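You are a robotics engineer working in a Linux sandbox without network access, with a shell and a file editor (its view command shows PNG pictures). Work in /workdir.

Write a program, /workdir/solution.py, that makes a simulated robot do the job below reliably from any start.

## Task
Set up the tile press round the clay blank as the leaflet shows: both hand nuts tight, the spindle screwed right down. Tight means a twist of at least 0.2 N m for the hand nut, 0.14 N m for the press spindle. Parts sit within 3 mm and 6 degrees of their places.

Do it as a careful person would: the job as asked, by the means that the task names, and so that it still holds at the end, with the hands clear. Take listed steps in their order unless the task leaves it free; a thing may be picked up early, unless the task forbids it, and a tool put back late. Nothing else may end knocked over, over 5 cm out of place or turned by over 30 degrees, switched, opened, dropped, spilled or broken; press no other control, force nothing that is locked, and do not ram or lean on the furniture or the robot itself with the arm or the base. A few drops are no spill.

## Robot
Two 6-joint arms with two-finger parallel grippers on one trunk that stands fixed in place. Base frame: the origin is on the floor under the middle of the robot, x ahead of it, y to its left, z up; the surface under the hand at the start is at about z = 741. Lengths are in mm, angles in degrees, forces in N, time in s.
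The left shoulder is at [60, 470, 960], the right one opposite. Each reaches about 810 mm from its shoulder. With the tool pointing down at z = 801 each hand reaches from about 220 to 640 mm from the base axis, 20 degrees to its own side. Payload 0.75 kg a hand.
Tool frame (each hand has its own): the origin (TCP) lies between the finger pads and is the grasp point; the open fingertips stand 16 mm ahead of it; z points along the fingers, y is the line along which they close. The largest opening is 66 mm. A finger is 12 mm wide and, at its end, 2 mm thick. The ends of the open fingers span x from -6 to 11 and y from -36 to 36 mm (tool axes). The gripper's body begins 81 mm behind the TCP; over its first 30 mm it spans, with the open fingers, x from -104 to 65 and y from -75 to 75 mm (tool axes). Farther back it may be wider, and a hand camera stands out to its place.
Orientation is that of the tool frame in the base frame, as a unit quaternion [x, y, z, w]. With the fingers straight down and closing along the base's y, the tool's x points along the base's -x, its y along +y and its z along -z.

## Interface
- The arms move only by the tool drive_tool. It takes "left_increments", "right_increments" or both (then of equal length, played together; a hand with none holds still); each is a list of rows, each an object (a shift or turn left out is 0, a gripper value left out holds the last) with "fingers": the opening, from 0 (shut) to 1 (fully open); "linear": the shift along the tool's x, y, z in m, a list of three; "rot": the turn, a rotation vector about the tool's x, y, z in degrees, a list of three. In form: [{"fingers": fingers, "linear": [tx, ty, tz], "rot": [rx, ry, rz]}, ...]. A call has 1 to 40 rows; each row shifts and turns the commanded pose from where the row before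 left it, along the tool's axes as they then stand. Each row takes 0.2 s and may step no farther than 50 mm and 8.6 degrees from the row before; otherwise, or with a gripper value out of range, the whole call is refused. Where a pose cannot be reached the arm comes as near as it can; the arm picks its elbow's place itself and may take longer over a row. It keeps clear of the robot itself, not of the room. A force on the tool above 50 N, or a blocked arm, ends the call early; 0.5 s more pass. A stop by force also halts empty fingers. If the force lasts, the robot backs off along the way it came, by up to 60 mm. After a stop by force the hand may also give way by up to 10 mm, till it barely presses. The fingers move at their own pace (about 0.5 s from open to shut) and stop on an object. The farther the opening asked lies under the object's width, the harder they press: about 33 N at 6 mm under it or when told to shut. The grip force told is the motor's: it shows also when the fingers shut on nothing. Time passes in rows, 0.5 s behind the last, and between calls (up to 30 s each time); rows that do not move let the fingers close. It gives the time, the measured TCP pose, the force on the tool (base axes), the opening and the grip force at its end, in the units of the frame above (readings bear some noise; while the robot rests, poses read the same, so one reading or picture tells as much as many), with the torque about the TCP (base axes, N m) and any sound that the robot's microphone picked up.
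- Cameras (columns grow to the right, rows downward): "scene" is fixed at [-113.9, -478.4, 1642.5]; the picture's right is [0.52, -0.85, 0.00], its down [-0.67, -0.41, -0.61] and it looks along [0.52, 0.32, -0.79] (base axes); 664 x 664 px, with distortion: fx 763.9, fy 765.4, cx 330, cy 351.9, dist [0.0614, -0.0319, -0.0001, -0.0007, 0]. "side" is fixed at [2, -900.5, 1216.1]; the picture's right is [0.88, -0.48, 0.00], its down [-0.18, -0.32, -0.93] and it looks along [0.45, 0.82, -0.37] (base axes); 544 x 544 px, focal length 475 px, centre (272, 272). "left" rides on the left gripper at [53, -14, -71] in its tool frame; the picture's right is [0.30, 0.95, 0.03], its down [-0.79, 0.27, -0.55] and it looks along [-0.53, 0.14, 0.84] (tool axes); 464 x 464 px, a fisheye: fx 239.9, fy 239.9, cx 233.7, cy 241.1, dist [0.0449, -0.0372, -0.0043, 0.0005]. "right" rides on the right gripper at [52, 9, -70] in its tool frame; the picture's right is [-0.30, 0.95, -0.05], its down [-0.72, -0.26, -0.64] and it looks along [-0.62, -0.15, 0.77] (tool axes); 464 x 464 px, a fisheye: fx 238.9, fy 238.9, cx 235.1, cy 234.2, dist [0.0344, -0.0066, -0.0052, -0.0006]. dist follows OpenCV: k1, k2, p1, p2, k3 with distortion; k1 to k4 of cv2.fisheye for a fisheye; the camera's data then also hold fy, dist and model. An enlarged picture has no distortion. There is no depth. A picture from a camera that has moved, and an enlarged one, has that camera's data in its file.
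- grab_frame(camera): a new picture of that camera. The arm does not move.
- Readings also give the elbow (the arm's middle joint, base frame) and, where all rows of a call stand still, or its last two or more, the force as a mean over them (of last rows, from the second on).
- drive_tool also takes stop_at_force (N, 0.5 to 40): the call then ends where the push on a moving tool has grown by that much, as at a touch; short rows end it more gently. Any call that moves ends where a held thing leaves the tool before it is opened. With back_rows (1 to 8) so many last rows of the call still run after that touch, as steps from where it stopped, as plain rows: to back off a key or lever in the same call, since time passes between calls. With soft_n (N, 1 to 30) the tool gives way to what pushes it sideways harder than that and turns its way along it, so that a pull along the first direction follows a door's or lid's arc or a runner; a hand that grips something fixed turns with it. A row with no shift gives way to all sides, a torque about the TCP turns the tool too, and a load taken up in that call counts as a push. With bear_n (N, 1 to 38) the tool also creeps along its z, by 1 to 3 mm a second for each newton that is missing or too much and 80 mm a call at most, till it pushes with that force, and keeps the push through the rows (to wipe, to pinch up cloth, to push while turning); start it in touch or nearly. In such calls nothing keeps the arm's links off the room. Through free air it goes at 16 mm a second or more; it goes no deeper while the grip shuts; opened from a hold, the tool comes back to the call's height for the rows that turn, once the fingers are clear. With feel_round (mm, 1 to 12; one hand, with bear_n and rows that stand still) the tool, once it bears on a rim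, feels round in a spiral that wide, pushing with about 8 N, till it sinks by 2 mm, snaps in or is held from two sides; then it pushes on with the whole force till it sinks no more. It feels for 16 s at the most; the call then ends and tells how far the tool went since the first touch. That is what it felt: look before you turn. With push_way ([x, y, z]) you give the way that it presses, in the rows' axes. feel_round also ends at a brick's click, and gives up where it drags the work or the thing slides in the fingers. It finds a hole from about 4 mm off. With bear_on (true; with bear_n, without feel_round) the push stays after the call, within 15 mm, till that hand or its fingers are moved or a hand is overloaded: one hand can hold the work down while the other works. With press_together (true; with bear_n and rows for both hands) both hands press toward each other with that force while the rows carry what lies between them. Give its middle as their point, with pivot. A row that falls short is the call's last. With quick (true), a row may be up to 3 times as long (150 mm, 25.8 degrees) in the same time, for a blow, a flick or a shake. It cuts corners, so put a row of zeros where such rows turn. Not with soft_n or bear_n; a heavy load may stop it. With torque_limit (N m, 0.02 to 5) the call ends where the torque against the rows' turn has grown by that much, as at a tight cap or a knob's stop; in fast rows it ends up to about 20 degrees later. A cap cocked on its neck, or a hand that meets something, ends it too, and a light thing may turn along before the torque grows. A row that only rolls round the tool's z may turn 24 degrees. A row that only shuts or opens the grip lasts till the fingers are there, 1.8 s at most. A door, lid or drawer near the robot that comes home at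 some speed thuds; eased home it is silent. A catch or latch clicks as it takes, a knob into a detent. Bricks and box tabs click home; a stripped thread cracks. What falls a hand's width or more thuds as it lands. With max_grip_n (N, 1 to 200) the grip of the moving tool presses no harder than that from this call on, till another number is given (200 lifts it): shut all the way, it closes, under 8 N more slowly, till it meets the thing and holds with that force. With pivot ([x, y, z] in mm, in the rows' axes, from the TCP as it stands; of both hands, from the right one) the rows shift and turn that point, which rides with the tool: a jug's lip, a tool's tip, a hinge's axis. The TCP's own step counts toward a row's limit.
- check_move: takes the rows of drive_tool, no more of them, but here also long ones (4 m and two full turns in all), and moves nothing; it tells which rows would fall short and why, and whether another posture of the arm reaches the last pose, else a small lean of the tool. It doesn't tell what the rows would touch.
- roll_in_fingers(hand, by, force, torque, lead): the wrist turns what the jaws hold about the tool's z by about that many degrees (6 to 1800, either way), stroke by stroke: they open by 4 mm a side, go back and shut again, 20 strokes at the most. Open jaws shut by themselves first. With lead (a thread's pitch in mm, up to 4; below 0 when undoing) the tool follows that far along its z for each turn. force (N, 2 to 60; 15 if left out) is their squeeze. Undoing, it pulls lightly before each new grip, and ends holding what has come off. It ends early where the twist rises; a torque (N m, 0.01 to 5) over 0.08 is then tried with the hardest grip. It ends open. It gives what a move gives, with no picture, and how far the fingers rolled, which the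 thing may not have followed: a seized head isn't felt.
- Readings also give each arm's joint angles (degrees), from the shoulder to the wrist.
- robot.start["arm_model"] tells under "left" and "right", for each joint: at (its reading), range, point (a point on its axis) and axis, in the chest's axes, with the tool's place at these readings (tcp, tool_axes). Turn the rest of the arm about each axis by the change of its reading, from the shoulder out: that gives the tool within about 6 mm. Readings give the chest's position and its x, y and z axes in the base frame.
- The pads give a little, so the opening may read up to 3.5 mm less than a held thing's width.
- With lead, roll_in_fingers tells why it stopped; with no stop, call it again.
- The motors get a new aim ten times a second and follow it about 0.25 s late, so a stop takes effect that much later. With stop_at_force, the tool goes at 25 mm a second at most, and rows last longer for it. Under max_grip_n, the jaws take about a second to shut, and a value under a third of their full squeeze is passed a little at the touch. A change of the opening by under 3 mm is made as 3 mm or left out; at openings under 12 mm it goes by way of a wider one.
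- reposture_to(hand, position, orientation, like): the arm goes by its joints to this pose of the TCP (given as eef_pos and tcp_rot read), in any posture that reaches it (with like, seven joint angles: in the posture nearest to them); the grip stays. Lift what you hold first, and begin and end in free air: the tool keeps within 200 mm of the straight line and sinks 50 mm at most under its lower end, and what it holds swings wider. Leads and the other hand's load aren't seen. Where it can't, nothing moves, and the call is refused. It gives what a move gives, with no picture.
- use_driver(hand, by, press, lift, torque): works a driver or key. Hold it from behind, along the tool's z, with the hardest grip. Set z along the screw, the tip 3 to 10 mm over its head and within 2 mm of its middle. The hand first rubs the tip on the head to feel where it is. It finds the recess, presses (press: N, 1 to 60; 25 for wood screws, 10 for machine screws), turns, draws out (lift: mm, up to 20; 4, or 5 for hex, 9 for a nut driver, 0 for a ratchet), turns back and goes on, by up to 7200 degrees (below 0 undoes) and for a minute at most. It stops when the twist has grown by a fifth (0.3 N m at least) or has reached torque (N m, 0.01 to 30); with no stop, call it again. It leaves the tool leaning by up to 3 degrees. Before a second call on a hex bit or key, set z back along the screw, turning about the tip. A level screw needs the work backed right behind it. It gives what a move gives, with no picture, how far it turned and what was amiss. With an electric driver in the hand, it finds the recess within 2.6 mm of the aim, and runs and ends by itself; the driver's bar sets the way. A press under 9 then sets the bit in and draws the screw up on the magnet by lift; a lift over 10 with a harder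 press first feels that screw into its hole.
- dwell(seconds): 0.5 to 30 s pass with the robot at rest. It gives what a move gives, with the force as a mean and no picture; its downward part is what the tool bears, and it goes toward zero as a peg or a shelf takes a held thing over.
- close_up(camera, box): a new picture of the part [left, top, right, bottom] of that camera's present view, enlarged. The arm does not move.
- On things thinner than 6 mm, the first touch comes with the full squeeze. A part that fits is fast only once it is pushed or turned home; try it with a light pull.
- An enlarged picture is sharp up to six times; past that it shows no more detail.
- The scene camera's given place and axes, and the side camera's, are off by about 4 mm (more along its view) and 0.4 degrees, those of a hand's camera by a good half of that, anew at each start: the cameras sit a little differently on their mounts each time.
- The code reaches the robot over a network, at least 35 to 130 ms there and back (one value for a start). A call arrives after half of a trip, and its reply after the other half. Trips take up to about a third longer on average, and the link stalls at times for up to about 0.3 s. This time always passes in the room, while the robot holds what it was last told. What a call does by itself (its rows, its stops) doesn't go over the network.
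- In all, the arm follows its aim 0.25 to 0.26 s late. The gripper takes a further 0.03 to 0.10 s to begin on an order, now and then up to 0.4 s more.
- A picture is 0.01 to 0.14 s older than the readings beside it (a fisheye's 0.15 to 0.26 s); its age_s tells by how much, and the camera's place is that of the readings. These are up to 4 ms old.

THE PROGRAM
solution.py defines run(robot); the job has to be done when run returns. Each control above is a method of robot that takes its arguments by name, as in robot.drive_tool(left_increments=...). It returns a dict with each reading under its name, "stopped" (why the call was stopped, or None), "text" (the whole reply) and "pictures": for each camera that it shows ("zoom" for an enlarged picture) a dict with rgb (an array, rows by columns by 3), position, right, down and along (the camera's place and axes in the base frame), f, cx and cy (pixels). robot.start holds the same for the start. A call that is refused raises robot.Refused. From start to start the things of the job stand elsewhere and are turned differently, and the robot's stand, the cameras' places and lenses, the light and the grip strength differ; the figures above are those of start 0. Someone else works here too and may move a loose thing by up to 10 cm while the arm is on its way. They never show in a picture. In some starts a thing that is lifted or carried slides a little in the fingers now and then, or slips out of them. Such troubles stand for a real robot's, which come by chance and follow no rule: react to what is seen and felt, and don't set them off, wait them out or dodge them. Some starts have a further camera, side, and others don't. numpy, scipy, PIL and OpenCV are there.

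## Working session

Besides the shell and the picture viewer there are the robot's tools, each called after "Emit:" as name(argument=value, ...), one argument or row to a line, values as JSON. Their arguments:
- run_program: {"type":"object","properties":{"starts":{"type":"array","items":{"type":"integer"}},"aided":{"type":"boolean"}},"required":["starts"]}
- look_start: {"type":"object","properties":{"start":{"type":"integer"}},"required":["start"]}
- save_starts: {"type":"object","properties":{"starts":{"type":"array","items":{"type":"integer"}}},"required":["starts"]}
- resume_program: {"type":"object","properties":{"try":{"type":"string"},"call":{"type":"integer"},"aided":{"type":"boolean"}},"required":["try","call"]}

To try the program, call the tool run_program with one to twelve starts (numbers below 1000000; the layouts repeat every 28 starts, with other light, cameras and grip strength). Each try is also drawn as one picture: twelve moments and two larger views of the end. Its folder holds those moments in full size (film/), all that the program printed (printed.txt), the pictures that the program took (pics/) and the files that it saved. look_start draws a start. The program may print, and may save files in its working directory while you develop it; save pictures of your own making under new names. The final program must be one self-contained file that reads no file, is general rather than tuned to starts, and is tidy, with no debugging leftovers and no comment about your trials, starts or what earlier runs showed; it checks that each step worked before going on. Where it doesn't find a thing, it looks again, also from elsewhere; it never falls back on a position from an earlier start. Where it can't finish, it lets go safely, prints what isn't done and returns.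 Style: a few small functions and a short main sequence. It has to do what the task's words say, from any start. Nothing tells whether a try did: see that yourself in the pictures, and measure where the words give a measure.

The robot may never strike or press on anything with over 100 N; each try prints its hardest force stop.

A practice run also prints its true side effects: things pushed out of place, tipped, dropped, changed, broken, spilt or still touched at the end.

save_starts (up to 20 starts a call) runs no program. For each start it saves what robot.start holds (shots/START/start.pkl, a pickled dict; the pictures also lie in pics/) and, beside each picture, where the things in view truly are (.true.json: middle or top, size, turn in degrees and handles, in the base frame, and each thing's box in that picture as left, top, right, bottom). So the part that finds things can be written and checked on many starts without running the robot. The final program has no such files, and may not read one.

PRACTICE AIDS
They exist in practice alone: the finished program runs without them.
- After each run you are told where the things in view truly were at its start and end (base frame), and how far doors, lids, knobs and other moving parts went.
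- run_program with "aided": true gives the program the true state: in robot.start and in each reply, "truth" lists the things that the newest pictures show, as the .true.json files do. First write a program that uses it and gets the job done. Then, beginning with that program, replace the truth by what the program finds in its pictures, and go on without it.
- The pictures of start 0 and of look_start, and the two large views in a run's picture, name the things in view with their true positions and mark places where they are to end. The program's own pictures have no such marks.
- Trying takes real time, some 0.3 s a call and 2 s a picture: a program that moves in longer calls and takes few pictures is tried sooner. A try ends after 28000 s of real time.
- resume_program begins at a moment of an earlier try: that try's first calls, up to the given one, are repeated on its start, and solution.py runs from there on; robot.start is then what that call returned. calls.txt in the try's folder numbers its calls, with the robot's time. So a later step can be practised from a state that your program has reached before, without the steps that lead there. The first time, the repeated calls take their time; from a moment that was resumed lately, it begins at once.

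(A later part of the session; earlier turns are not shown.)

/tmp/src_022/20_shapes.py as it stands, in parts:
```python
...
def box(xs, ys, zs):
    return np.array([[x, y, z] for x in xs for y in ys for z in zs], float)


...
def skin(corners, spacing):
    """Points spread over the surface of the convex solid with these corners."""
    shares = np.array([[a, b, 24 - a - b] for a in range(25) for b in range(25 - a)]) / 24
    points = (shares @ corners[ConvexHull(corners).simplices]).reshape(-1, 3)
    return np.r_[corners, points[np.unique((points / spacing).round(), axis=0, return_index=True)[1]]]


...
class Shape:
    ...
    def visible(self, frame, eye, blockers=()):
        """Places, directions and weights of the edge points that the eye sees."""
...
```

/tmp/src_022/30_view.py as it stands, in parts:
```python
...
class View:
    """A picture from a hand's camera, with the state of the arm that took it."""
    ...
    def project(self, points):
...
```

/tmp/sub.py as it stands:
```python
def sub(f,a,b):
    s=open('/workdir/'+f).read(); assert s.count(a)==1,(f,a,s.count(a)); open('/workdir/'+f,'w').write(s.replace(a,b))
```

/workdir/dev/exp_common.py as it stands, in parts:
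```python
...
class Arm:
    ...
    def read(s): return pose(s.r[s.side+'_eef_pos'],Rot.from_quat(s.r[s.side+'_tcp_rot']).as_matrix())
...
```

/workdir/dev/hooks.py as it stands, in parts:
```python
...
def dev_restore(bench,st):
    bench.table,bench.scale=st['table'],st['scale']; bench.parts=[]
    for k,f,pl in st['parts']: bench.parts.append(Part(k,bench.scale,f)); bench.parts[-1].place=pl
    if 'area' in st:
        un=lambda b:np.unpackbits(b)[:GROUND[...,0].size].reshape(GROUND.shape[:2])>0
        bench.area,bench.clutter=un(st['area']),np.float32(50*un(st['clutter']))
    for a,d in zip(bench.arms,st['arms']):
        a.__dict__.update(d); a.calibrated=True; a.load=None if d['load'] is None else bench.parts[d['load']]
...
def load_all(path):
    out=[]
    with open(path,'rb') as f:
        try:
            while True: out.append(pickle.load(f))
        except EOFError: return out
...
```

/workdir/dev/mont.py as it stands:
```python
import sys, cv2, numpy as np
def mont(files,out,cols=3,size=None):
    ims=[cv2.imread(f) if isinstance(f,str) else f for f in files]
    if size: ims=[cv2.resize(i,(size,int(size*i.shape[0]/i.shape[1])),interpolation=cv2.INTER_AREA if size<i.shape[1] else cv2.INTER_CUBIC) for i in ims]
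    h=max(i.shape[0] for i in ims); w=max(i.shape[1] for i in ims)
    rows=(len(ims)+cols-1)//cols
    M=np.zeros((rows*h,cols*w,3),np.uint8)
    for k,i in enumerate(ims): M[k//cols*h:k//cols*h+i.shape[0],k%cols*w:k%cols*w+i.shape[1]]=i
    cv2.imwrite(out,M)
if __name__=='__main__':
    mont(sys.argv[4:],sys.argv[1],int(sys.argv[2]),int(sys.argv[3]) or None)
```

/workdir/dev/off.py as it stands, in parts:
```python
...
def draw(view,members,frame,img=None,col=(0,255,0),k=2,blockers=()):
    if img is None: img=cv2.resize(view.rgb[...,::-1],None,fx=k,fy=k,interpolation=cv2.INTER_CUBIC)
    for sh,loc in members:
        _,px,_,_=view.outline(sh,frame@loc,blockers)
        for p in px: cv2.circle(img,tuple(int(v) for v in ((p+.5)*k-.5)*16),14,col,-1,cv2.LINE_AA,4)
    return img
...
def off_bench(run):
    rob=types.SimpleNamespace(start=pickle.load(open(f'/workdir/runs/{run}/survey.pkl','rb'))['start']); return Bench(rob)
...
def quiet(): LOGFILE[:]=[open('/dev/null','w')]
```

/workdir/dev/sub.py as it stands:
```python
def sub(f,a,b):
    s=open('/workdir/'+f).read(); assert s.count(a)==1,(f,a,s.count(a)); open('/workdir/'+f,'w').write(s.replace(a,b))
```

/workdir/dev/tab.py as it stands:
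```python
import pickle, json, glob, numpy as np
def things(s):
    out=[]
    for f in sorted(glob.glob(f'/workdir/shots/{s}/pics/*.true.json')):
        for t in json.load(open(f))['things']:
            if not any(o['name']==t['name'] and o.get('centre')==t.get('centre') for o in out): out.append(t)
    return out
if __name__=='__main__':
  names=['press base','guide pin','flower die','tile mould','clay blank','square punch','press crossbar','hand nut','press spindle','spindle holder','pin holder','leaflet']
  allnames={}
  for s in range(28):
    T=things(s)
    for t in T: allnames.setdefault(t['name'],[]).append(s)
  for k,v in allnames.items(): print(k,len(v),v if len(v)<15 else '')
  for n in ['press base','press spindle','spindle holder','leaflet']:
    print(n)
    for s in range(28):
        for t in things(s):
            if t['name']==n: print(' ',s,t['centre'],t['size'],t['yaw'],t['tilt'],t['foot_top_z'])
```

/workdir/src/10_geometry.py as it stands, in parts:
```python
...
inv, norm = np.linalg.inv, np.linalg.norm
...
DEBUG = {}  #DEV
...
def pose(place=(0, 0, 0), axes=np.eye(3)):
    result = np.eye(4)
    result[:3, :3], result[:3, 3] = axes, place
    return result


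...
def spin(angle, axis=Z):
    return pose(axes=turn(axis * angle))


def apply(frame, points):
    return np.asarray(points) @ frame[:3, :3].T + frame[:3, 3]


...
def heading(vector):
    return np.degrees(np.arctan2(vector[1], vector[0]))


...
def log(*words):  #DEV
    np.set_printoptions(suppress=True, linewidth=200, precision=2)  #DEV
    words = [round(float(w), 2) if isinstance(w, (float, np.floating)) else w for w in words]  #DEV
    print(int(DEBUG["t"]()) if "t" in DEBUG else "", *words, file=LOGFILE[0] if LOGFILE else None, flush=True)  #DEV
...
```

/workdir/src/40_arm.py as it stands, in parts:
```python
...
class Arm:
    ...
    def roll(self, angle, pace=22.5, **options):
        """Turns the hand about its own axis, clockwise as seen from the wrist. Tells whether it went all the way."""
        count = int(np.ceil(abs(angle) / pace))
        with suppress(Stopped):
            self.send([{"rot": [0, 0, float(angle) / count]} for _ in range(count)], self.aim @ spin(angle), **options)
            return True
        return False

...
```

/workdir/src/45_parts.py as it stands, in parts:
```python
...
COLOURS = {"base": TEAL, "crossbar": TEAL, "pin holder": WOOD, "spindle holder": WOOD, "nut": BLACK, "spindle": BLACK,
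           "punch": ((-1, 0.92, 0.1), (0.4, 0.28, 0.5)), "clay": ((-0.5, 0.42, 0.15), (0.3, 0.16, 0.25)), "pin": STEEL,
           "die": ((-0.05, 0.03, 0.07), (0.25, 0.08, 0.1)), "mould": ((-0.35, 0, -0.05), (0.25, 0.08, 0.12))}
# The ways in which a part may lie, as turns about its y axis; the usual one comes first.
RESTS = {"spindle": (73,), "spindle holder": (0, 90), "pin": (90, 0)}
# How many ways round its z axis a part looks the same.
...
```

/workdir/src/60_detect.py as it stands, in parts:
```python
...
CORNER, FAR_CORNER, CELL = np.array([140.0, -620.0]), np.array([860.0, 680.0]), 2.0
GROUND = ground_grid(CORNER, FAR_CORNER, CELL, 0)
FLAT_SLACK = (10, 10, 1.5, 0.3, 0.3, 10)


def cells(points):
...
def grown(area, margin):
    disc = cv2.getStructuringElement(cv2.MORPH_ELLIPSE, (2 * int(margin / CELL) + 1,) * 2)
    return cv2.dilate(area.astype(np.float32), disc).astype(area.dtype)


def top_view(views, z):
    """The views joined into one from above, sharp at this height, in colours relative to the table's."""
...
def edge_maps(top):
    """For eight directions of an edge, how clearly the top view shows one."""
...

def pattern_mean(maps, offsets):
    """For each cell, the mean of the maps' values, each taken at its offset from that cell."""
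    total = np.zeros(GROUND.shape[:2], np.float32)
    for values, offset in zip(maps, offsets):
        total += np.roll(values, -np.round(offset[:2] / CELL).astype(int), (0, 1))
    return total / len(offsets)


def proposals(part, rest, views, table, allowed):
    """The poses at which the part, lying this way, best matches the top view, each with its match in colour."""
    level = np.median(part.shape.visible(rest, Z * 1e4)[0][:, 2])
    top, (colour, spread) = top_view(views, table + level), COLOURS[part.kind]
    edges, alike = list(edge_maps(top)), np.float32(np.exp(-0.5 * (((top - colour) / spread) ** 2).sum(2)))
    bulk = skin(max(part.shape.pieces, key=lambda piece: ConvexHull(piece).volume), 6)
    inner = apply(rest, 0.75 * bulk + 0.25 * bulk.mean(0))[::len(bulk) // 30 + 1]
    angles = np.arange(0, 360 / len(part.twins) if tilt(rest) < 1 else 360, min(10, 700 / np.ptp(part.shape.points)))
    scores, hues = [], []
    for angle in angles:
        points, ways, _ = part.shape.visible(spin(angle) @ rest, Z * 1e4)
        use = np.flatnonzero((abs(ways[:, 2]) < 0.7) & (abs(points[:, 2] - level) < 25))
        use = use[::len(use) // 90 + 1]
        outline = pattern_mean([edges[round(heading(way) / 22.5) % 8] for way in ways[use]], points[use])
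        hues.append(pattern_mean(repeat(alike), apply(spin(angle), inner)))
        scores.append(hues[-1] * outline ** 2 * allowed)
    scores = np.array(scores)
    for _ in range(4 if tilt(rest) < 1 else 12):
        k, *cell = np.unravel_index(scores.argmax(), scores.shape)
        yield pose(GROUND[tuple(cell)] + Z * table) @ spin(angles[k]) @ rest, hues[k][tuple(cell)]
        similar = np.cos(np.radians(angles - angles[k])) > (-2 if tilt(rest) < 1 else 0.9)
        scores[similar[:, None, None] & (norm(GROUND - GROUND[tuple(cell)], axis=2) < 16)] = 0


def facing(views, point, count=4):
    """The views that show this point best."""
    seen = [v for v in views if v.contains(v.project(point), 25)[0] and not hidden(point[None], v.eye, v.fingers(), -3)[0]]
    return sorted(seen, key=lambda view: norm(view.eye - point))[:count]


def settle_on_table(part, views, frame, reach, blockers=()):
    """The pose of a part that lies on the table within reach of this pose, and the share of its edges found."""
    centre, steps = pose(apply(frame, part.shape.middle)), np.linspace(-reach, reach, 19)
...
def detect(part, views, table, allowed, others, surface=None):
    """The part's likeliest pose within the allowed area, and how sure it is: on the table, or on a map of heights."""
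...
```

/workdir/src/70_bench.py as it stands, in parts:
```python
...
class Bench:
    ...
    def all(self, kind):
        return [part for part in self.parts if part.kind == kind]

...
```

Emit:
run_program(
  starts=[22,27,14,4,50,55],
  aided=true,
)

```text
start 22: the program ran to its end; ended at 716 s after 419 calls; force stops 0; side effects: press punch was dropped, not set down; picture: runs/024_start22/film.png
truly, at the start (base frame, mm): press base middle [456.0, 226.0, 793.0], turned -173.0 degrees; guide pin middle [293.0, 312.0, 761.0], turned 85.0 degrees; guide pin middle [302.0, 276.0, 761.0], turned 60.0 degrees; flower die middle [455.0, 369.0, 741.0], turned -138.0 degrees; tile mould middle [648.0, 171.0, 744.0], turned 94.0 degrees; clay blank middle [314.0, 502.0, 740.0], turned 67.0 degrees; square punch middle [433.0, -83.0, 748.0], turned 10.0 degrees; press crossbar middle [282.0, -14.0, 743.0], turned 91.0 degrees; hand nut middle [301.0, 196.0, 742.0], turned 74.0 degrees; hand nut middle [341.0, 80.0, 742.0], turned -37.0 degrees; press spindle middle [476.0, 58.0, 749.0], turned -93.0 degrees; spindle holder middle [554.0, -57.0, 753.0], turned -88.0 degrees; pin holder middle [298.0, 294.0, 744.0], turned -76.0 degrees; folded orange t-shirt middle [458.0, 707.0, 764.0]; folded orange t-shirt middle [458.0, 698.0, 744.0]
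truly, at the end (base frame, mm): press base middle [456.0, 226.0, 793.0], turned -173.0 degrees; guide pin middle [293.0, 313.0, 761.0], turned 85.0 degrees; guide pin middle [343.0, 69.0, 738.0], turned -132.0 degrees; flower die middle [455.0, 368.0, 741.0], turned -138.0 degrees; tile mould middle [648.0, 172.0, 744.0], turned 94.0 degrees; clay blank middle [438.0, 252.0, 760.0], turned 135.0 degrees; square punch middle [327.0, -121.0, 750.0], turned -44.0 degrees; press crossbar middle [360.0, -31.0, 743.0], turned 115.0 degrees; hand nut middle [406.0, 381.0, 742.0], turned -134.0 degrees; hand nut middle [191.0, 19.0, 54.0], turned 8.0 degrees; press spindle middle [476.0, 58.0, 749.0], turned -93.0 degrees; spindle holder middle [554.0, -57.0, 753.0], turned -88.0 degrees; pin holder middle [297.0, 295.0, 744.0], turned -76.0 degrees; folded orange t-shirt middle [458.0, 707.0, 764.0]; folded orange t-shirt middle [458.0, 698.0, 744.0]
Trying again, as no hand can bring the pin to its place.
Trying again, as no hand can bring the pin to its place.
Trying again, as no hand can bring the pin to its place.
Trying again, as no hand can bring the pin to its place.
Trying again, as the fingers did not get hold of the pin.
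Trying again, as no hand can bring the pin to its place.
Trying again, as the nut is not where it was.

start 27: the program ran to its end; ended at 717 s after 436 calls; force stops 0; side effects: press punch on the floor; press nut0 on the floor; picture: runs/024_start27/film.png
truly, at the start (base frame, mm): press base middle [485.0, 206.0, 809.0], turned 67.0 degrees; guide pin middle [324.0, 218.0, 776.0], turned -112.0 degrees; guide pin middle [339.0, 182.0, 776.0], turned -175.0 degrees; flower die middle [581.0, 447.0, 755.0], turned -57.0 degrees; tile mould middle [618.0, 213.0, 758.0], turned -119.0 degrees; clay blank middle [439.0, 379.0, 754.0], turned 167.0 degrees; square punch middle [612.0, 77.0, 762.0], turned -36.0 degrees; press crossbar middle [407.0, -12.0, 758.0], turned -89.0 degrees; hand nut middle [310.0, -55.0, 756.0], turned -7.0 degrees; hand nut middle [444.0, -142.0, 756.0], turned -85.0 degrees; press spindle middle [544.0, -178.0, 764.0], turned -54.0 degrees; spindle holder middle [554.0, -97.0, 782.0], turned -145.0 degrees; pin holder middle [331.0, 200.0, 758.0], turned -67.0 degrees; folded orange t-shirt middle [443.0, 731.0, 778.0]
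truly, at the end (base frame, mm): press base middle [485.0, 206.0, 809.0], turned 67.0 degrees; guide pin middle [323.0, 219.0, 776.0], turned -112.0 degrees; guide pin middle [391.0, 272.0, 753.0], turned -6.0 degrees; flower die middle [581.0, 447.0, 755.0], turned -57.0 degrees; tile mould middle [618.0, 213.0, 758.0], turned -119.0 degrees; clay blank middle [323.0, -22.0, 754.0], turned -139.0 degrees; square punch middle [412.0, 82.0, 25.0], turned 51.0 degrees; press crossbar middle [414.0, -59.0, 758.0], turned -114.0 degrees; hand nut middle [219.0, 334.0, 22.0], turned 22.0 degrees; hand nut middle [383.0, 0.0, 759.0], turned -141.0 degrees; press spindle middle [544.0, -178.0, 764.0], turned -54.0 degrees; spindle holder middle [554.0, -97.0, 782.0], turned -145.0 degrees; pin holder middle [330.0, 201.0, 758.0], turned -67.0 degrees; folded orange t-shirt middle [443.0, 731.0, 778.0]; folded orange t-shirt middle [443.0, 723.0, 758.0]
Trying again, as the pin is not where it was.
Trying again, as the pin is not where it was.
Trying again, as no hand can bring the pin to its place.
Trying again, as no hand can bring the pin to its place.
Trying again, as no hand can bring the pin to its place.
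Trying again, as no hand can bring the pin to its place.
Trying again, as the nut is not where it was.
Trying again, as the crossbar is not where it was.

start 14: the program ran to its end; ended at 613 s after 349 calls; force stops 0; side effects: press nut2 was dropped, not set down; picture: runs/024_start14/film.png
truly, at the start (base frame, mm): press base middle [404.0, -15.0, 799.0], turned -99.0 degrees; guide pin middle [291.0, 74.0, 765.0], turned 19.0 degrees; guide pin middle [271.0, 39.0, 765.0], turned 174.0 degrees; flower die middle [490.0, 148.0, 744.0], turned 132.0 degrees; tile mould middle [552.0, 53.0, 747.0], turned 27.0 degrees; clay blank middle [324.0, 270.0, 743.0], turned -73.0 degrees; square punch middle [417.0, -202.0, 751.0], turned 165.0 degrees; press crossbar middle [259.0, -121.0, 747.0], turned -98.0 degrees; hand nut middle [350.0, -268.0, 745.0], turned 84.0 degrees; hand nut middle [216.0, -330.0, 745.0], turned -144.0 degrees; press spindle middle [517.0, -265.0, 753.0], turned 158.0 degrees; pin holder middle [281.0, 57.0, 747.0], turned -120.0 degrees; spindle holder middle [444.0, -320.0, 757.0], turned -121.0 degrees
truly, at the end (base frame, mm): press base middle [404.0, -15.0, 799.0], turned -99.0 degrees; guide pin middle [288.0, 76.0, 765.0], turned 19.0 degrees; guide pin middle [282.0, 228.0, 741.0], turned -149.0 degrees; flower die middle [490.0, 148.0, 744.0], turned 132.0 degrees; tile mould middle [552.0, 53.0, 747.0], turned 27.0 degrees; clay blank middle [337.0, 34.0, 743.0], turned -103.0 degrees; square punch middle [472.0, -122.0, 751.0], turned 87.0 degrees; press crossbar middle [433.0, -48.0, 769.0], turned 151.0 degrees; hand nut middle [264.0, 61.0, 771.0], turned -94.0 degrees; hand nut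 middle [318.0, -259.0, 745.0], turned 173.0 degrees; press spindle middle [517.0, -265.0, 753.0], turned 158.0 degrees; pin holder middle [278.0, 59.0, 747.0], turned -120.0 degrees; spindle holder middle [444.0, -320.0, 757.0], turned -121.0 degrees; leaflet middle [768.0, -3.0, 874.0], turned -98.0 degrees; folded orange t-shirt middle [483.0, 498.0, 767.0]; folded orange t-shirt middle [481.0, 490.0, 747.0]
Trying again, as the pin is not where it was.
Trying again, as no hand can bring the pin to its place.
Trying again, as no hand can bring the pin to its place.
Trying again, as no hand can bring the pin to its place.
Trying again, as no hand can bring the pin to its place.
Trying again, as no hand can bring the pin to its place.

start 4: the program ran to its end; ended at 610 s after 368 calls; force stops 0; side effects: press nut2 was dropped, not set down; picture: runs/024_start4/film.png
truly, at the start (base frame, mm): press base middle [411.0, 57.0, 794.0], turned 114.0 degrees; guide pin middle [256.0, 241.0, 761.0], turned -128.0 degrees; guide pin middle [270.0, 206.0, 761.0], turned -109.0 degrees; flower die middle [468.0, 279.0, 741.0], turned 65.0 degrees; tile mould middle [570.0, 84.0, 744.0], turned -163.0 degrees; clay blank middle [433.0, 434.0, 740.0], turned -168.0 degrees; square punch middle [580.0, -144.0, 748.0], turned 172.0 degrees; press crossbar middle [253.0, -94.0, 744.0], turned 104.0 degrees; hand nut middle [334.0, -119.0, 742.0], turned -103.0 degrees; hand nut middle [354.0, -233.0, 742.0], turned -85.0 degrees; press spindle middle [490.0, -192.0, 750.0], turned 139.0 degrees; pin holder middle [263.0, 224.0, 744.0], turned -68.0 degrees; spindle holder middle [498.0, -137.0, 754.0], turned -100.0 degrees
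truly, at the end (base frame, mm): 
Trying again, as the nut is not where it was.
Trying again, as the pin has been moved.
Trying again, as the pin is not where it was.

start 50: the program ran to its end; ended at 748 s after 464 calls; force stops 0; side effects: press punch was dropped, not set down; picture: runs/024_start50/film.png
truly, at the start (base frame, mm): press base middle [456.0, 226.0, 793.0], turned -173.0 degrees; guide pin middle [293.0, 312.0, 761.0], turned 85.0 degrees; guide pin middle [302.0, 276.0, 761.0], turned 60.0 degrees; flower die middle [455.0, 369.0, 741.0], turned -138.0 degrees; tile mould middle [648.0, 171.0, 744.0], turned 94.0 degrees; clay blank middle [314.0, 502.0, 740.0], turned 67.0 degrees; square punch middle [433.0, -83.0, 748.0], turned 10.0 degrees; press crossbar middle [282.0, -14.0, 743.0], turned 91.0 degrees; hand nut middle [301.0, 196.0, 742.0], turned 74.0 degrees; hand nut middle [341.0, 80.0, 742.0], turned -37.0 degrees; press spindle middle [475.0, 59.0, 749.0], turned -94.0 degrees; spindle holder middle [554.0, -57.0, 753.0], turned -88.0 degrees; pin holder middle [298.0, 294.0, 744.0], turned -76.0 degrees
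truly, at the end (base frame, mm): press base middle [456.0, 226.0, 793.0], turned -173.0 degrees; guide pin middle [293.0, 313.0, 761.0], turned 85.0 degrees; guide pin middle [357.0, 395.0, 738.0], turned 122.0 degrees; flower die middle [455.0, 369.0, 741.0], turned -138.0 degrees; tile mould middle [648.0, 171.0, 744.0], turned 94.0 degrees; clay blank middle [454.0, 268.0, 760.0], turned -31.0 degrees; square punch middle [360.0, -112.0, 748.0], turned 44.0 degrees; press crossbar middle [324.0, -39.0, 743.0], turned -104.0 degrees; hand nut middle [370.0, 147.0, 742.0], turned 145.0 degrees; hand nut middle [496.0, 256.0, 763.0], turned -111.0 degrees; press spindle middle [475.0, 59.0, 749.0], turned -94.0 degrees; spindle holder middle [554.0, -57.0, 753.0], turned -88.0 degrees; pin holder middle [298.0, 294.0, 744.0], turned -76.0 degrees; folded orange t-shirt middle [458.0, 707.0, 764.0]; folded orange t-shirt middle [458.0, 698.0, 744.0]
Trying again, as the nut is not where it was.
Trying again, as the right arm was stopped: stopped in row 7 (right hand): the held thing left the tool; the commanded pose is now the measured one.
Trying again, as the left arm was stopped: stopped in row 8 (left hand): the held thing left the tool; the commanded pose is now the measured one.
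Trying again, as the pin did not stay where it was laid.
Trying again, as no hand can bring the pin to its place.
Trying again, as the pin has been moved.
Trying again, as the pin is not where it was.
Trying again, as no hand can bring the pin to its place.
Trying again, as the pin is not where it was.

start 55: the program ran to its end; ended at 505 s after 307 calls; force stops 0; side effects: press punch was dropped, not set down; picture: runs/024_start55/film.png
truly, at the start (base frame, mm): press base middle [485.0, 206.0, 809.0], turned 67.0 degrees; guide pin middle [324.0, 217.0, 776.0], turned -112.0 degrees; guide pin middle [339.0, 182.0, 776.0], turned -175.0 degrees; flower die middle [581.0, 447.0, 755.0], turned -57.0 degrees; tile mould middle [618.0, 213.0, 758.0], turned -119.0 degrees; clay blank middle [439.0, 379.0, 754.0], turned 167.0 degrees; square punch middle [612.0, 77.0, 762.0], turned -36.0 degrees; press crossbar middle [407.0, -12.0, 758.0], turned -89.0 degrees; hand nut middle [310.0, -55.0, 756.0], turned -7.0 degrees; hand nut middle [444.0, -142.0, 756.0], turned -85.0 degrees; press spindle middle [542.0, -171.0, 764.0], turned 10.0 degrees; pin holder middle [332.0, 200.0, 758.0], turned -67.0 degrees; spindle holder middle [554.0, -98.0, 782.0], turned -145.0 degrees
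truly, at the end (base frame, mm): press base middle [485.0, 206.0, 809.0], turned 67.0 degrees; guide pin middle [323.0, 217.0, 776.0], turned -112.0 degrees; guide pin middle [309.0, 74.0, 753.0], turned 50.0 degrees; flower die middle [581.0, 447.0, 755.0], turned -57.0 degrees; tile mould middle [618.0, 213.0, 758.0], turned -119.0 degrees; clay blank middle [385.0, 231.0, 754.0], turned 2.0 degrees; square punch middle [485.0, 498.0, 762.0], turned -121.0 degrees; press crossbar middle [411.0, -61.0, 758.0], turned -107.0 degrees; hand nut middle [502.0, 11.0, 756.0], turned 52.0 degrees; hand nut middle [393.0, -189.0, 756.0], turned -174.0 degrees; press spindle middle [542.0, -171.0, 764.0], turned 10.0 degrees; spindle holder middle [554.0, -98.0, 782.0], turned -145.0 degrees; pin holder middle [330.0, 199.0, 758.0], turned -67.0 degrees; folded orange t-shirt middle [443.0, 731.0, 778.0]; folded orange t-shirt middle [443.0, 723.0, 758.0]
Trying again, as no hand can bring the pin to its place.
Trying again, as no hand can bring the pin to its place.
Trying again, as no hand can bring the pin to its place.
Trying again, as the pin is not where it was.
Trying again, as no hand can bring the pin to its place.
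Trying again, as no hand can bring the pin to its place.
```

```bash
cd /workdir && cat > /tmp/z.py <<'E'
exec(open('/workdir/dev/off.py').read()); quiet()
for s in (22,27,14,4,50,55):
    run=f'024_start{s}'; L=[l.split() for l in open(f'runs/{run}/log.txt')]; S=load_all(f'runs/{run}/searches.pkl'); print('==',s)
    k=0
    for w in L:
        if len(w)<2: continue
        if w[1]=='DROPPED': print('\n',w[0],*w[2:],end=' : ')
        elif w[1]=='search' and w[2]!='on':
            r=S[k]; kind=r['state']['parts'][r['part']][0]; c=r['state']['parts'][r['part']][1][:3,3]
            T=sorted([t for t in r['truth'] if kind in t['name'] and 'holder' not in t['name'] and (kind!='pin' or 'spindle' not in t['name'])],key=lambda t:norm((c-t['centre'])[:2]))
            print(f'[{k}]',w[-1],(T[0]['centre'],T[0]['tilt'],'d%d'%norm((c-T[0]['centre'])[:2])) if T else None,end=' '); k+=1
        elif w[1]=='search': print('on',w[4],w[5],end=' ')
        elif w[1]=='FOUND': print('F',*w[2:],end=' ')
    print()
E
python3 /tmp/z.py | sed 's/\.0,/,/g; s/\.0\]/]/g' | cut -c1-330
```

```text
== 22

 128 nut 60 0 : [0] 0.56 ([258, 146, 742], 0, 'd63') on 0.75 3.22 F [305.93 192.37 741.52] 3.22 
 171 nut 140 0 : [1] 0.7 ([406, 381, 742], 180, 'd143') F [414.04 375.19 742.75] 0.01 
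 223 punch 100 0 : [2] 0.38 ([327, -121, 750], 123, 'd58') on 0.38 0.03 [3] 0.33 ([327, -121, 750], 123, 'd58') on 0.33 0.04 F [ 329.46 -118.74 750.16] 0.04 
 344 clay 60 1 : [4] 0.13 ([438, 252, 760], 0, 'd7') on 0.81 6.24 F [443.09 245.68 761.31] 6.24 
 387 pin 60 0 : [5] 0.51 ([343, 69, 738], 90, 'd9') on 0.51 90.01 F [477.35 71.36 740.32] 90.01 [6] 0.61 ([343, 69, 738], 90, 'd119') on 0.61 90.0 [7] 0.64 ([343, 69, 738], 90, 'd265') [8] 0.61 ([343, 69, 738], 90, 'd241') [9] 0.5 ([343, 69, 738], 90, 'd242') on 0.72 111.29 [10] 0.53 ([343, 69, 738], 90, 'd341') on 0.68 105.0 [1
 586 nut 60 1 : [13] 0.21 ([191, 19, 54], 180, 'd79') on 0.21 0.0 [14] 0.21 ([191, 19, 54], 180, 'd79') on 0.68 3.4 F [414.93 373.5 746. ] 3.4 
 700 crossbar 60 1 : [15] 0.85 ([360, -31, 743], 0, 'd19') F [360.83 -35.86 744.23] 0.09 
== 27

 123 nut 60 0 : [0] 0.77 ([444, -142, 756], 0, 'd140') F [ 439.45 -142.76 755.4 ] 0.02 
 164 nut 140 0 : [1] 0.8 ([319, -103, 756], 0, 'd20') F [ 315.1 -104.77 754.56] 0.01 
 212 punch 100 0 : [2] 0.0 ([412, 82, 25], 123, 'd97') on 0.0 0.01 [3] 0.09 ([412, 82, 25], 123, 'd97') on 0.09 0.01 
 330 clay 60 1 : [4] 0.78 ([323, -22, 754], 180, 'd65') F [319.21 -22.1 753.5 ] 0.02 
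 385 pin 60 0 : [5] 0.68 ([391, 272, 753], 90, 'd31') F [470.33 87.62 771.05] 0.02 [6] 0.69 ([323, 219, 776], 0, 'd197') [7] 0.67 ([323, 219, 776], 0, 'd238') [8] 0.66 ([323, 219, 776], 0, 'd249') [9] 0.59 ([323, 219, 776], 0, 'd251') on 0.59 90.0 [10] 0.6 ([323, 219, 776], 0, 'd251') on 0.6 90.05 [11] 0.62 ([323, 219, 776], 0, 
 565 nut 60 1 : [13] 0.25 ([419, -19, 759], 37, 'd5') on 0.39 14.47 [14] 0.35 ([419, -19, 759], 37, 'd5') on 0.35 0.01 F [859.27 151.22 756.15] 0.01 [15] 0.86 ([447, -61, 758], 0, 'd65') 
 700 crossbar 60 1 : [16] 0.82 ([414, -59, 758], 0, 'd3') F [410.37 -59.39 756.25] 0.12 
== 14

 125 nut 60 0 : [0] 0.83 ([301, -332, 745], 0, 'd82') F [ 302.59 -334.23 744.69] 0.01 
 165 nut 140 0 : [1] 0.8 ([318, -259, 745], 0, 'd50') F [ 320.53 -261.1 744.36] 0.03 
 209 punch 100 0 : [2] 0.66 ([472, -122, 751], 0, 'd107') F [ 476.62 -125.87 751.84] 0.02 
 251 clay 60 1 : [3] 0.76 ([337, 34, 743], 0, 'd36') F [343.02 32.59 744.29] 0.03 
 294 pin 60 0 : [4] 0.55 ([282, 228, 741], 90, 'd10') on 0.67 6.95 F [216.76 137.47 757.62] 6.95 [5] 0.47 ([288, 76, 765], 0, 'd91') on 0.69 61.81 [6] 0.53 ([288, 76, 765], 0, 'd73') on 0.65 86.42 [7] 0.6 ([288, 76, 765], 0, 'd54') on 0.75 95.48 [8] 0.59 ([288, 76, 765], 0, 'd56') on 0.74 92.95 [9] 0.57 ([288, 76, 765], 0, 'd56'
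 471 nut 60 1 : [11] 0.34 ([264, 61, 771], 90, 'd25') on 0.34 0.0 [12] 0.23 ([264, 61, 771], 90, 'd25') on 0.67 8.8 F [ 320.15 -260.86 748.47] 8.8 
 596 crossbar 60 1 : [13] 0.44 ([433, -48, 769], 0, 'd5') on 0.87 3.14 F [438.39 -51.54 769.43] 3.14 
== 4
[0] 0.77 ([393, -190, 742], 0, 'd90') 
 147 nut 60 0 : [1] 0.75 ([431, -216, 742], 0, 'd48') F [ 430.65 -218.17 740.52] 0.03 
 192 nut 140 0 : [2] 0.75 ([290, -61, 742], 0, 'd47') F [290.23 -62.94 740.18] 0.01 
 237 punch 100 0 : [3] 0.79 ([413, -146, 748], 0, 'd31') F [ 413.14 -148.76 745.97] 0.08 
 280 clay 60 1 : [4] 0.23 ([302, 269, 755], 90, 'd32') on 0.23 0.01 [5] 0.38 ([302, 269, 755], 90, 'd32') on 0.38 0.01 F [455.68 577.75 739.56] 0.01 
 405 pin 60 0 : [6] 0.46 ([340, 343, 739], 90, 'd39') on 0.71 5.87 F [256.66 240.94 773.19] 5.87 [7] 0.49 ([254, 240, 761], 0, 'd7') on 0.49 90.03 [8] 0.45 ([254, 240, 761], 0, 'd63') on 0.62 2.53 
 552 nut 60 1 : [9] 0.77 None F [310.61 -96.02 739.86] 0.01 
 594 crossbar 60 1 : [10] 0.83 None F [ 334.78 -197.14 743.06] 0.07 
== 50
[0] 0.74 ([398, 137, 742], 0, 'd80') 
 151 nut 60 0 : [1] 0.79 None F [332.61 143.08 742.83] 0.01 
 189 nut 140 0 : [2] 0.72 None F [374.57 142.24 742.44] 0.02 [3] 0.82 None 
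 272 punch 100 0 : [4] 0.81 None F [ 360.36 -116.21 746.52] 0.09 [5] 0.17 None on 0.17 0.01 [6] 0.8 None 
 434 clay 60 1 : [7] 0.57 None on 0.8 6.24 F [460.21 261.17 761.19] 6.24 
 480 pin 60 0 : [8] 0.63 None F [408.82 55.92 740.2 ] 90.01 [9] 0.54 None on 0.54 90.01 [10] 0.7 None [11] 0.57 None on 0.57 0.03 [12] 0.58 None on 0.58 90.01 [13] 0.49 None on 0.64 6.38 [14] 0.56 None on 0.56 0.02 
 687 nut 60 1 : [15] 0.71 ([496, 256, 763], 0, 'd10') F [374.92 142.4 744.23] 0.01 
 733 crossbar 60 1 : [16] 0.84 ([324, -39, 743], 0, 'd5') F [325.18 -41.86 742.23] 0.16 
== 55

 123 nut 60 0 : [0] 0.65 ([281, -89, 756], 180, 'd40') F [279.77 -90.29 756.08] 0.01 
 162 nut 140 0 : [1] 0.75 ([393, -189, 756], 0, 'd42') F [ 392.36 -189.11 756.44] 0.02 
 210 punch 100 0 : [2] 0.81 ([485, 498, 762], 0, 'd50') F [478.18 499.95 761.73] 0.1 
 250 clay 60 1 : [3] 0.77 ([385, 231, 754], 0, 'd57') F [379.55 231.64 753.83] 0.02 
 295 pin 60 0 : [4] 0.63 ([309, 74, 753], 90, 'd10') F [406.71 79.04 753.07] 89.99 [5] 0.65 ([309, 74, 753], 90, 'd75') [6] 0.76 ([323, 217, 776], 0, 'd82') [7] 0.63 ([309, 74, 753], 90, 'd75') [8] 0.6 ([309, 74, 753], 90, 'd72') on 0.68 93.21 [9] 0.7 ([309, 74, 753], 90, 'd123') [10] 0.68 ([309, 74, 753], 90, 'd77') 
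 450 nut 60 1 : [11] 0.77 ([502, 11, 756], 180, 'd88') F [498.37 11.5 755.89] 0.01 
 487 crossbar 60 1 : [12] 0.84 ([411, -61, 758], 0, 'd1') F [407.89 -61.22 757.87] 0.07 
```

```bash
cd /workdir && cat >> dev/off.py <<'E'
def search_case(run,k):
    r=load_all(f'/workdir/runs/{run}/searches.pkl')[k]; b=off_bench(run); dev_restore(b,r['state']); views=[]
    for q in r['views']:
        v=View(b.arms[q['side']=='right'],q['pic']); v.joints,v.opening,v.frame=q['joints'],q['opening'],q['frame']; views.append(v)
    return b,b.parts[r['part']],views,r['truth']
E
cat > /tmp/z.py <<'E'
exec(open('/workdir/dev/off.py').read()); quiet()
ims=[]
for s,k in ((22,5),(27,5),(14,4),(4,6),(50,8),(55,4)):
    b,p,V,T=search_case(f'024_start{s}',k); others=[o for o in b.parts if o is not p]; DEBUG['cand']=[]
    allowed=grown(b.area,14)&(norm((GROUND-p.middle)[...,:2],axis=2)<170)
    fr,sc=detect(p,V,b.table,allowed,others)
    print(s,[(apply(f,p.shape.middle)[:2].round().tolist(),round(c,2),round(float(h),2)) for _,f,c,h in DEBUG['cand']][:12])
    ims.append(draw(V[0],p.alone,fr))
mont(ims,'/tmp/m.png',3,600)
E
python3 /tmp/z.py | sed 's/np.float64//g; s/\.0,/,/g; s/\.0\]/]/g'
```

```text
22 [([477, 71], (0.51), 0.88), ([487, 65], (0.23), 0.88), ([487, 65], (0.22), 0.86), ([485, 72], (0.21), 0.87), ([260, 152], (0.36), 0.89), ([257, 1], (0.34), 0.7), ([267, 151], (0.28), 0.91), ([252, 104], (0.28), 0.8), ([304, -79], (0.3), 0.93), ([261, 52], (0.26), 0.85), ([257, 1], (0.29), 0.67), ([307, -79], (0.3), 0.9)]
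27 [([389, 271], (0.37), 0.74), ([388, 271], (0.4), 0.75), ([349, 191], (0.0), 0.94), ([349, 190], (0.29), 0.94), ([471, 89], (0.35), 0.69), ([469, 94], (0.35), 0.71), ([334, 225], (0.57), 0.94), ([333, 225], (0.53), 0.94), ([468, 294], (0.61), 0.62), ([554, 287], (0.34), 0.58), ([468, 294], (0.6), 0.59), ([550, 281], (0.61), 0.52)]
14 [([286, 225], (0.36), 0.88), ([303, 89], (0.55), 0.78), ([286, 225], (0.3), 0.83), ([303, 88], (0.5), 0.84), ([213, 117], (0.3), 0.69), ([218, 127], (0.42), 0.69), ([215, 79], (0.26), 0.7), ([217, 87], (0.33), 0.69), ([321, 67], (0.22), 0.74), ([348, 61], (0.47), 0.61), ([318, 82], (0.2), 0.73), ([348, 60], (0.44), 0.58)]
4 [([297, 224], (0.28), 0.9), ([290, 220], (0.32), 0.91), ([304, 269], (0.4), 0.79), ([302, 267], (0.46), 0.83), ([202, 257], (0.28), 0.78), ([340, 344], (0.32), 0.61), ([202, 257], (0.26), 0.73), ([311, 228], (0.22), 0.75), ([201, 284], (0.35), 0.84), ([302, 267], (0.39), 0.79), ([302, 267], (0.46), 0.77), ([340, 344], (0.3), 0.64)]
50 [([409, 56], (0.63), 0.84), ([409, 56], (0.6), 0.86), ([474, 71], (0.49), 0.91), ([476, 72], (0.44), 0.94), ([263, 92], (0.31), 0.59), ([380, 150], (0.05), 0.82), ([262, 6], (0.51), 0.69), ([343, 141], (0.08), 0.67), ([476, 70], (0.2), 0.85), ([342, 141], (0.07), 0.66), ([261, 6], (0.44), 0.66), ([260, 91], (0.4), 0.61)]
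55 [([308, 77], (0.61), 0.77), ([308, 78], (0.57), 0.69), ([366, 196], (0.51), 0.76), ([407, 79], (0.63), 0.69), ([356, 194], (0.47), 0.66), ([407, 79], (0.6), 0.69), ([367, 196], (0.45), 0.84), ([426, 64], (0.48), 0.85), ([357, 194], (0.43), 0.57), ([415, 64], (0.63), 0.83), ([282, -77], (0.43), 0.56), ([387, 205], (0.41), 0.62)]
```

View /tmp/m.png

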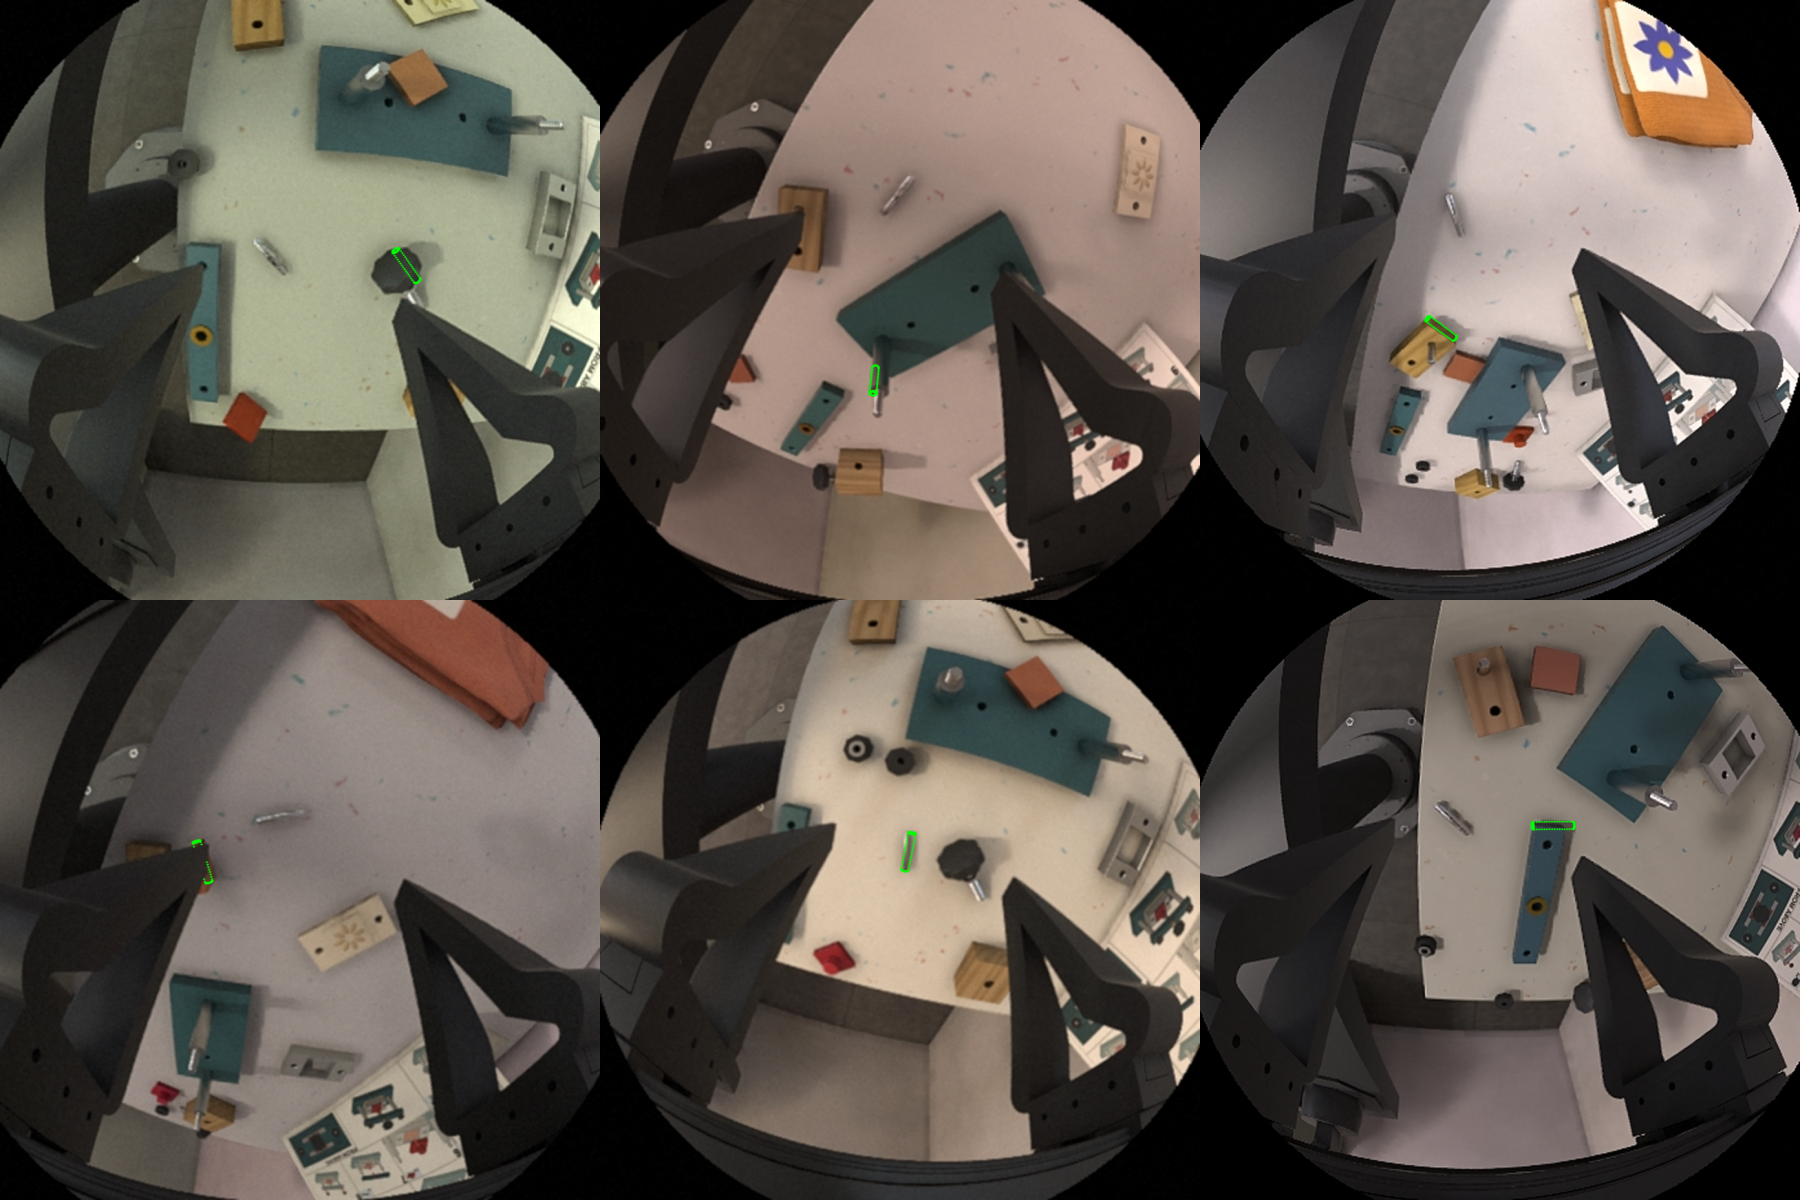

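```bash
cd /workdir && cat > /tmp/e.py <<'E'
exec(open('dev/sub.py').read())
P='src/45_parts.py'
sub(P,'''RESTS = {"spindle": (73,), "spindle holder": (0, 90), "pin": (90, 0)}''','''RESTS = {"spindle": (73,), "spindle holder": (0, 90), "pin": (90, 0), "nut": (0, 90, 180), "clay": (0, 90), "punch": (0, 35, 123, 180)}''')
D='src/60_detect.py'
s=open(D).read(); a=s.index('def pattern_mean('); b=s.index('def facing(')
s=s[:a]+'''def pattern_mean(maps, offsets):
    """For each cell, the mean of the maps' values, each taken at its offset from that cell."""
    return sum(np.roll(values, -np.round(offset[:2] / CELL).astype(int), (0, 1)) for values, offset in zip(maps, offsets)) / len(offsets)


def evenness(top, offsets):
    """For each cell, how alike the colours are at these offsets from it."""
    colours = top / np.float32([0.3, 0.1, 0.1])
    return np.exp((pattern_mean(repeat(colours), offsets) ** 2 - pattern_mean(repeat(colours ** 2), offsets)).sum(2))


def proposals(part, rest, views, table, allowed):
    """The poses at which the part, lying this way, best matches the top view, each with its match in colour.
    A pin mirrors any colour, so it is told by the even ground round it instead."""
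    level = np.median(part.shape.visible(rest, Z * 1e4)[0][:, 2])
    top, (colour, spread) = top_view(views, table + level), COLOURS[part.kind]
    edges, alike = list(edge_maps(top)), np.float32(np.exp(-0.5 * (((top - colour) / spread) ** 2).sum(2)))
    bulk = skin(max(part.shape.pieces, key=lambda piece: ConvexHull(piece).volume), 6)
    inner = apply(rest, 0.75 * bulk + 0.25 * bulk.mean(0))[::len(bulk) // 30 + 1]
    upright = abs(rest[2, 2]) > 0.99
    angles = np.arange(0, 360 / len(part.twins) if upright else 360, min(10, 700 / np.ptp(part.shape.points)))
    scores, hues = [], []
    for angle in angles:
        points, ways, _ = part.shape.visible(spin(angle) @ rest, Z * 1e4)
        use = np.flatnonzero((abs(ways[:, 2]) < 0.7) & (abs(points[:, 2] - level) < 25))
        use = use[::len(use) // 90 + 1]
        outline = pattern_mean([edges[round(heading(way) / 22.5) % 8] for way in ways[use]], points[use])
        hues.append(pattern_mean(repeat(alike), apply(spin(angle), inner)))
        if part.kind == "pin":
            hues[-1] *= evenness(top, apply(spin(angle), ROUND_A_PIN))
        scores.append(hues[-1] * outline ** 2 * allowed)
    scores = np.array(scores)
    for _ in range(4 if upright else 12):
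        k, *cell = np.unravel_index(scores.argmax(), scores.shape)
        yield pose(GROUND[tuple(cell)] + Z * table) @ spin(angles[k]) @ rest, hues[k][tuple(cell)]
        similar = np.cos(np.radians(angles - angles[k])) > (-2 if upright else 0.9)
        scores[similar[:, None, None] & (norm(GROUND - GROUND[tuple(cell)], axis=2) < 16)] = 0


'''+s[b:]
open(D,'w').write(s)
sub(D,'FLAT_SLACK = (10, 10, 1.5, 0.3, 0.3, 10)\n','FLAT_SLACK = (10, 10, 1.5, 0.3, 0.3, 10)\nROUND_A_PIN = np.r_[box(range(-24, 25, 12), (-12, 12), [0]), box((-31, 31), (-4, 4), [0])]\n')
E
python3 /tmp/e.py
cat > /tmp/z.py <<'E'
exec(open('/workdir/dev/off.py').read()); quiet()
ims=[]; RESTS['pin']=(90,)
for s,k in ((22,5),(27,5),(14,4),(4,6),(50,8),(55,4),(50,9),(22,15),(14,2),(55,3)):
    b,p,V,T=search_case(f'024_start{s}',k); m=p.middle; p=b.all('pin')[0]; others=[o for o in b.parts if o is not p]; DEBUG['cand']=[]
    allowed=grown(b.area,14)&(norm((GROUND-m)[...,:2],axis=2)<170)
    fr,sc=detect(p,V,b.table,allowed,others)
    print(s,[(apply(f,p.shape.middle)[:2].round().tolist(),round(c,2),round(float(h),2)) for _,f,c,h in DEBUG['cand']][:12:2])
    im=draw(V[0],p.alone,fr,k=4); c=np.clip((V[0].project(apply(fr,p.shape.middle))[0]*4).astype(int),150,1700); ims.append(im[c[1]-150:c[1]+150,c[0]-150:c[0]+150])
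mont(ims,'/tmp/m.png',5,300)
E
python3 /tmp/z.py | sed 's/np.float64//g; s/\.0,/,/g; s/\.0\]/]/g'; grep -v snap runs/024_start50/log.txt | awk '$1>=480 && $1<=560' | cut -c1-200
```

```text
22 [([347, 66], (0.35), 0.64), ([333, 56], (0.26), 0.53), ([343, 62], (0.31), 0.51), ([252, 28], (0.34), 0.28), ([249, 139], (0.29), 0.38), ([252, 28], (0.36), 0.26)]
27 [([389, 271], (0.37), 0.72), ([380, 281], (0.2), 0.54), ([403, 291], (0.25), 0.56), ([380, 272], (0.28), 0.63), ([394, 269], (0.22), 0.6), ([363, 201], (0.39), 0.31)]
14 [([286, 225], (0.36), 0.77), ([294, 228], (0.32), 0.61), ([286, 243], (0.24), 0.74), ([310, 207], (0.27), 0.6), ([281, 261], (0.22), 0.56), ([217, 87], (0.33), 0.31)]
4 [([340, 344], (0.32), 0.65), ([201, 284], (0.35), 0.7), ([201, 284], (0.35), 0.59), ([198, 311], (0.2), 0.73), ([200, 342], (0.18), 0.72), ([311, 274], (0.24), 0.47)]
50 [([409, 56], (0.63), 0.83), ([262, -22], (0.29), 0.55), ([255, 5], (0.34), 0.37), ([402, 53], (0.38), 0.51), ([257, 6], (0.51), 0.4), ([248, 157], (0.32), 0.33)]
55 [([308, 77], (0.61), 0.76), ([311, 79], (0.36), 0.52), ([305, 73], (0.33), 0.51), ([306, 74], (0.49), 0.5), ([287, 80], (0.35), 0.39), ([323, 70], (0.23), 0.4)]
50 [([366, 390], (0.42), 0.76), ([427, 365], (0.31), 0.38), ([368, 384], (0.28), 0.46), ([429, 351], (0.2), 0.34), ([429, 351], (0.17), 0.33), ([328, 317], (0.14), 0.32)]
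22 [([347, 61], (0.35), 0.32), ([340, 53], (0.44), 0.23), ([484, 36], (0.11), 0.36), ([263, -143], (0.32), 0.25), ([260, 6], (0.34), 0.28), ([355, 30], (0.35), 0.31)]
14 [([531, -253], (0.48), 0.43), ([524, -254], (0.47), 0.35), ([515, -268], (0.55), 0.37), ([545, -290], (0.48), 0.18), ([545, -291], (0.41), 0.16), ([494, -61], (0.42), 0.3)]
55 [([352, 273], (0.26), 0.42), ([383, 272], (0.15), 0.49), ([399, 287], (0.2), 0.48), ([330, 287], (0.21), 0.39), ([330, 287], (0.25), 0.39), ([323, 245], (0.19), 0.5)]
480 DROPPED pin 60 0
498 search pin 170 0.63
498 FOUND [408.82  55.92 740.2 ] 90.01
498 plan pin 2.46 now 0.61 direct 1000.03 arm 0 via [346.36 379.24 740.73] lean 0.01 0.0 w 7.49
507 locate pin 0.51 [-0.33  1.32  0.91 -0.01 -0.    0.72]
509    lower [ 0.95 -1.25  0.77 -0.34 -0.33  0.04]
510 locate pin 0.5 [ 0.39  0.4  -1.08  0.01  0.   -0.05]
511    lower [ 0.36 -0.84  0.51 -0.36 -0.   -0.13]
512 locate pin 0.45 [ 0.13  0.33 -0.3   0.    0.   -0.1 ]
512 pick pin off [ 0.42 -0.42  0.33 -0.36 -0.   -0.23]
515 gripped 6.2 7.49 30.0
518 hold pin 0.51 [ 0.04 -0.19  0.01 -0.   -0.1   0.51] 0.57 [ -2.02   0.3    9.62   0.02 -13.13   0.28]
524 hold pin 0.4 [-0.2  -0.22  0.01 -0.   -0.04 -0.24] 0.63 [ -1.37   0.35   8.29   0.02 -12.86   0.35]
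525    lower [ 1.02 -0.06  2.01 -0.18 -0.2   0.03]
530 locate pin 0.34 [-2.42 -3.06  0.34  0.   -0.   -2.88]
530 TROUBLE the pin did not stay where it was laid
545 search pin 170 0.54
545 search on things 0.54 90.01 [370.47 217.01 740.7 ]
545 plan pin 1000.03 now 1000.0 direct 1000.03 arm 0 goal [426.1  216.75 743.39] lean 100.01 9.77 w 7.49
545 TROUBLE no hand can bring the pin to its place
```

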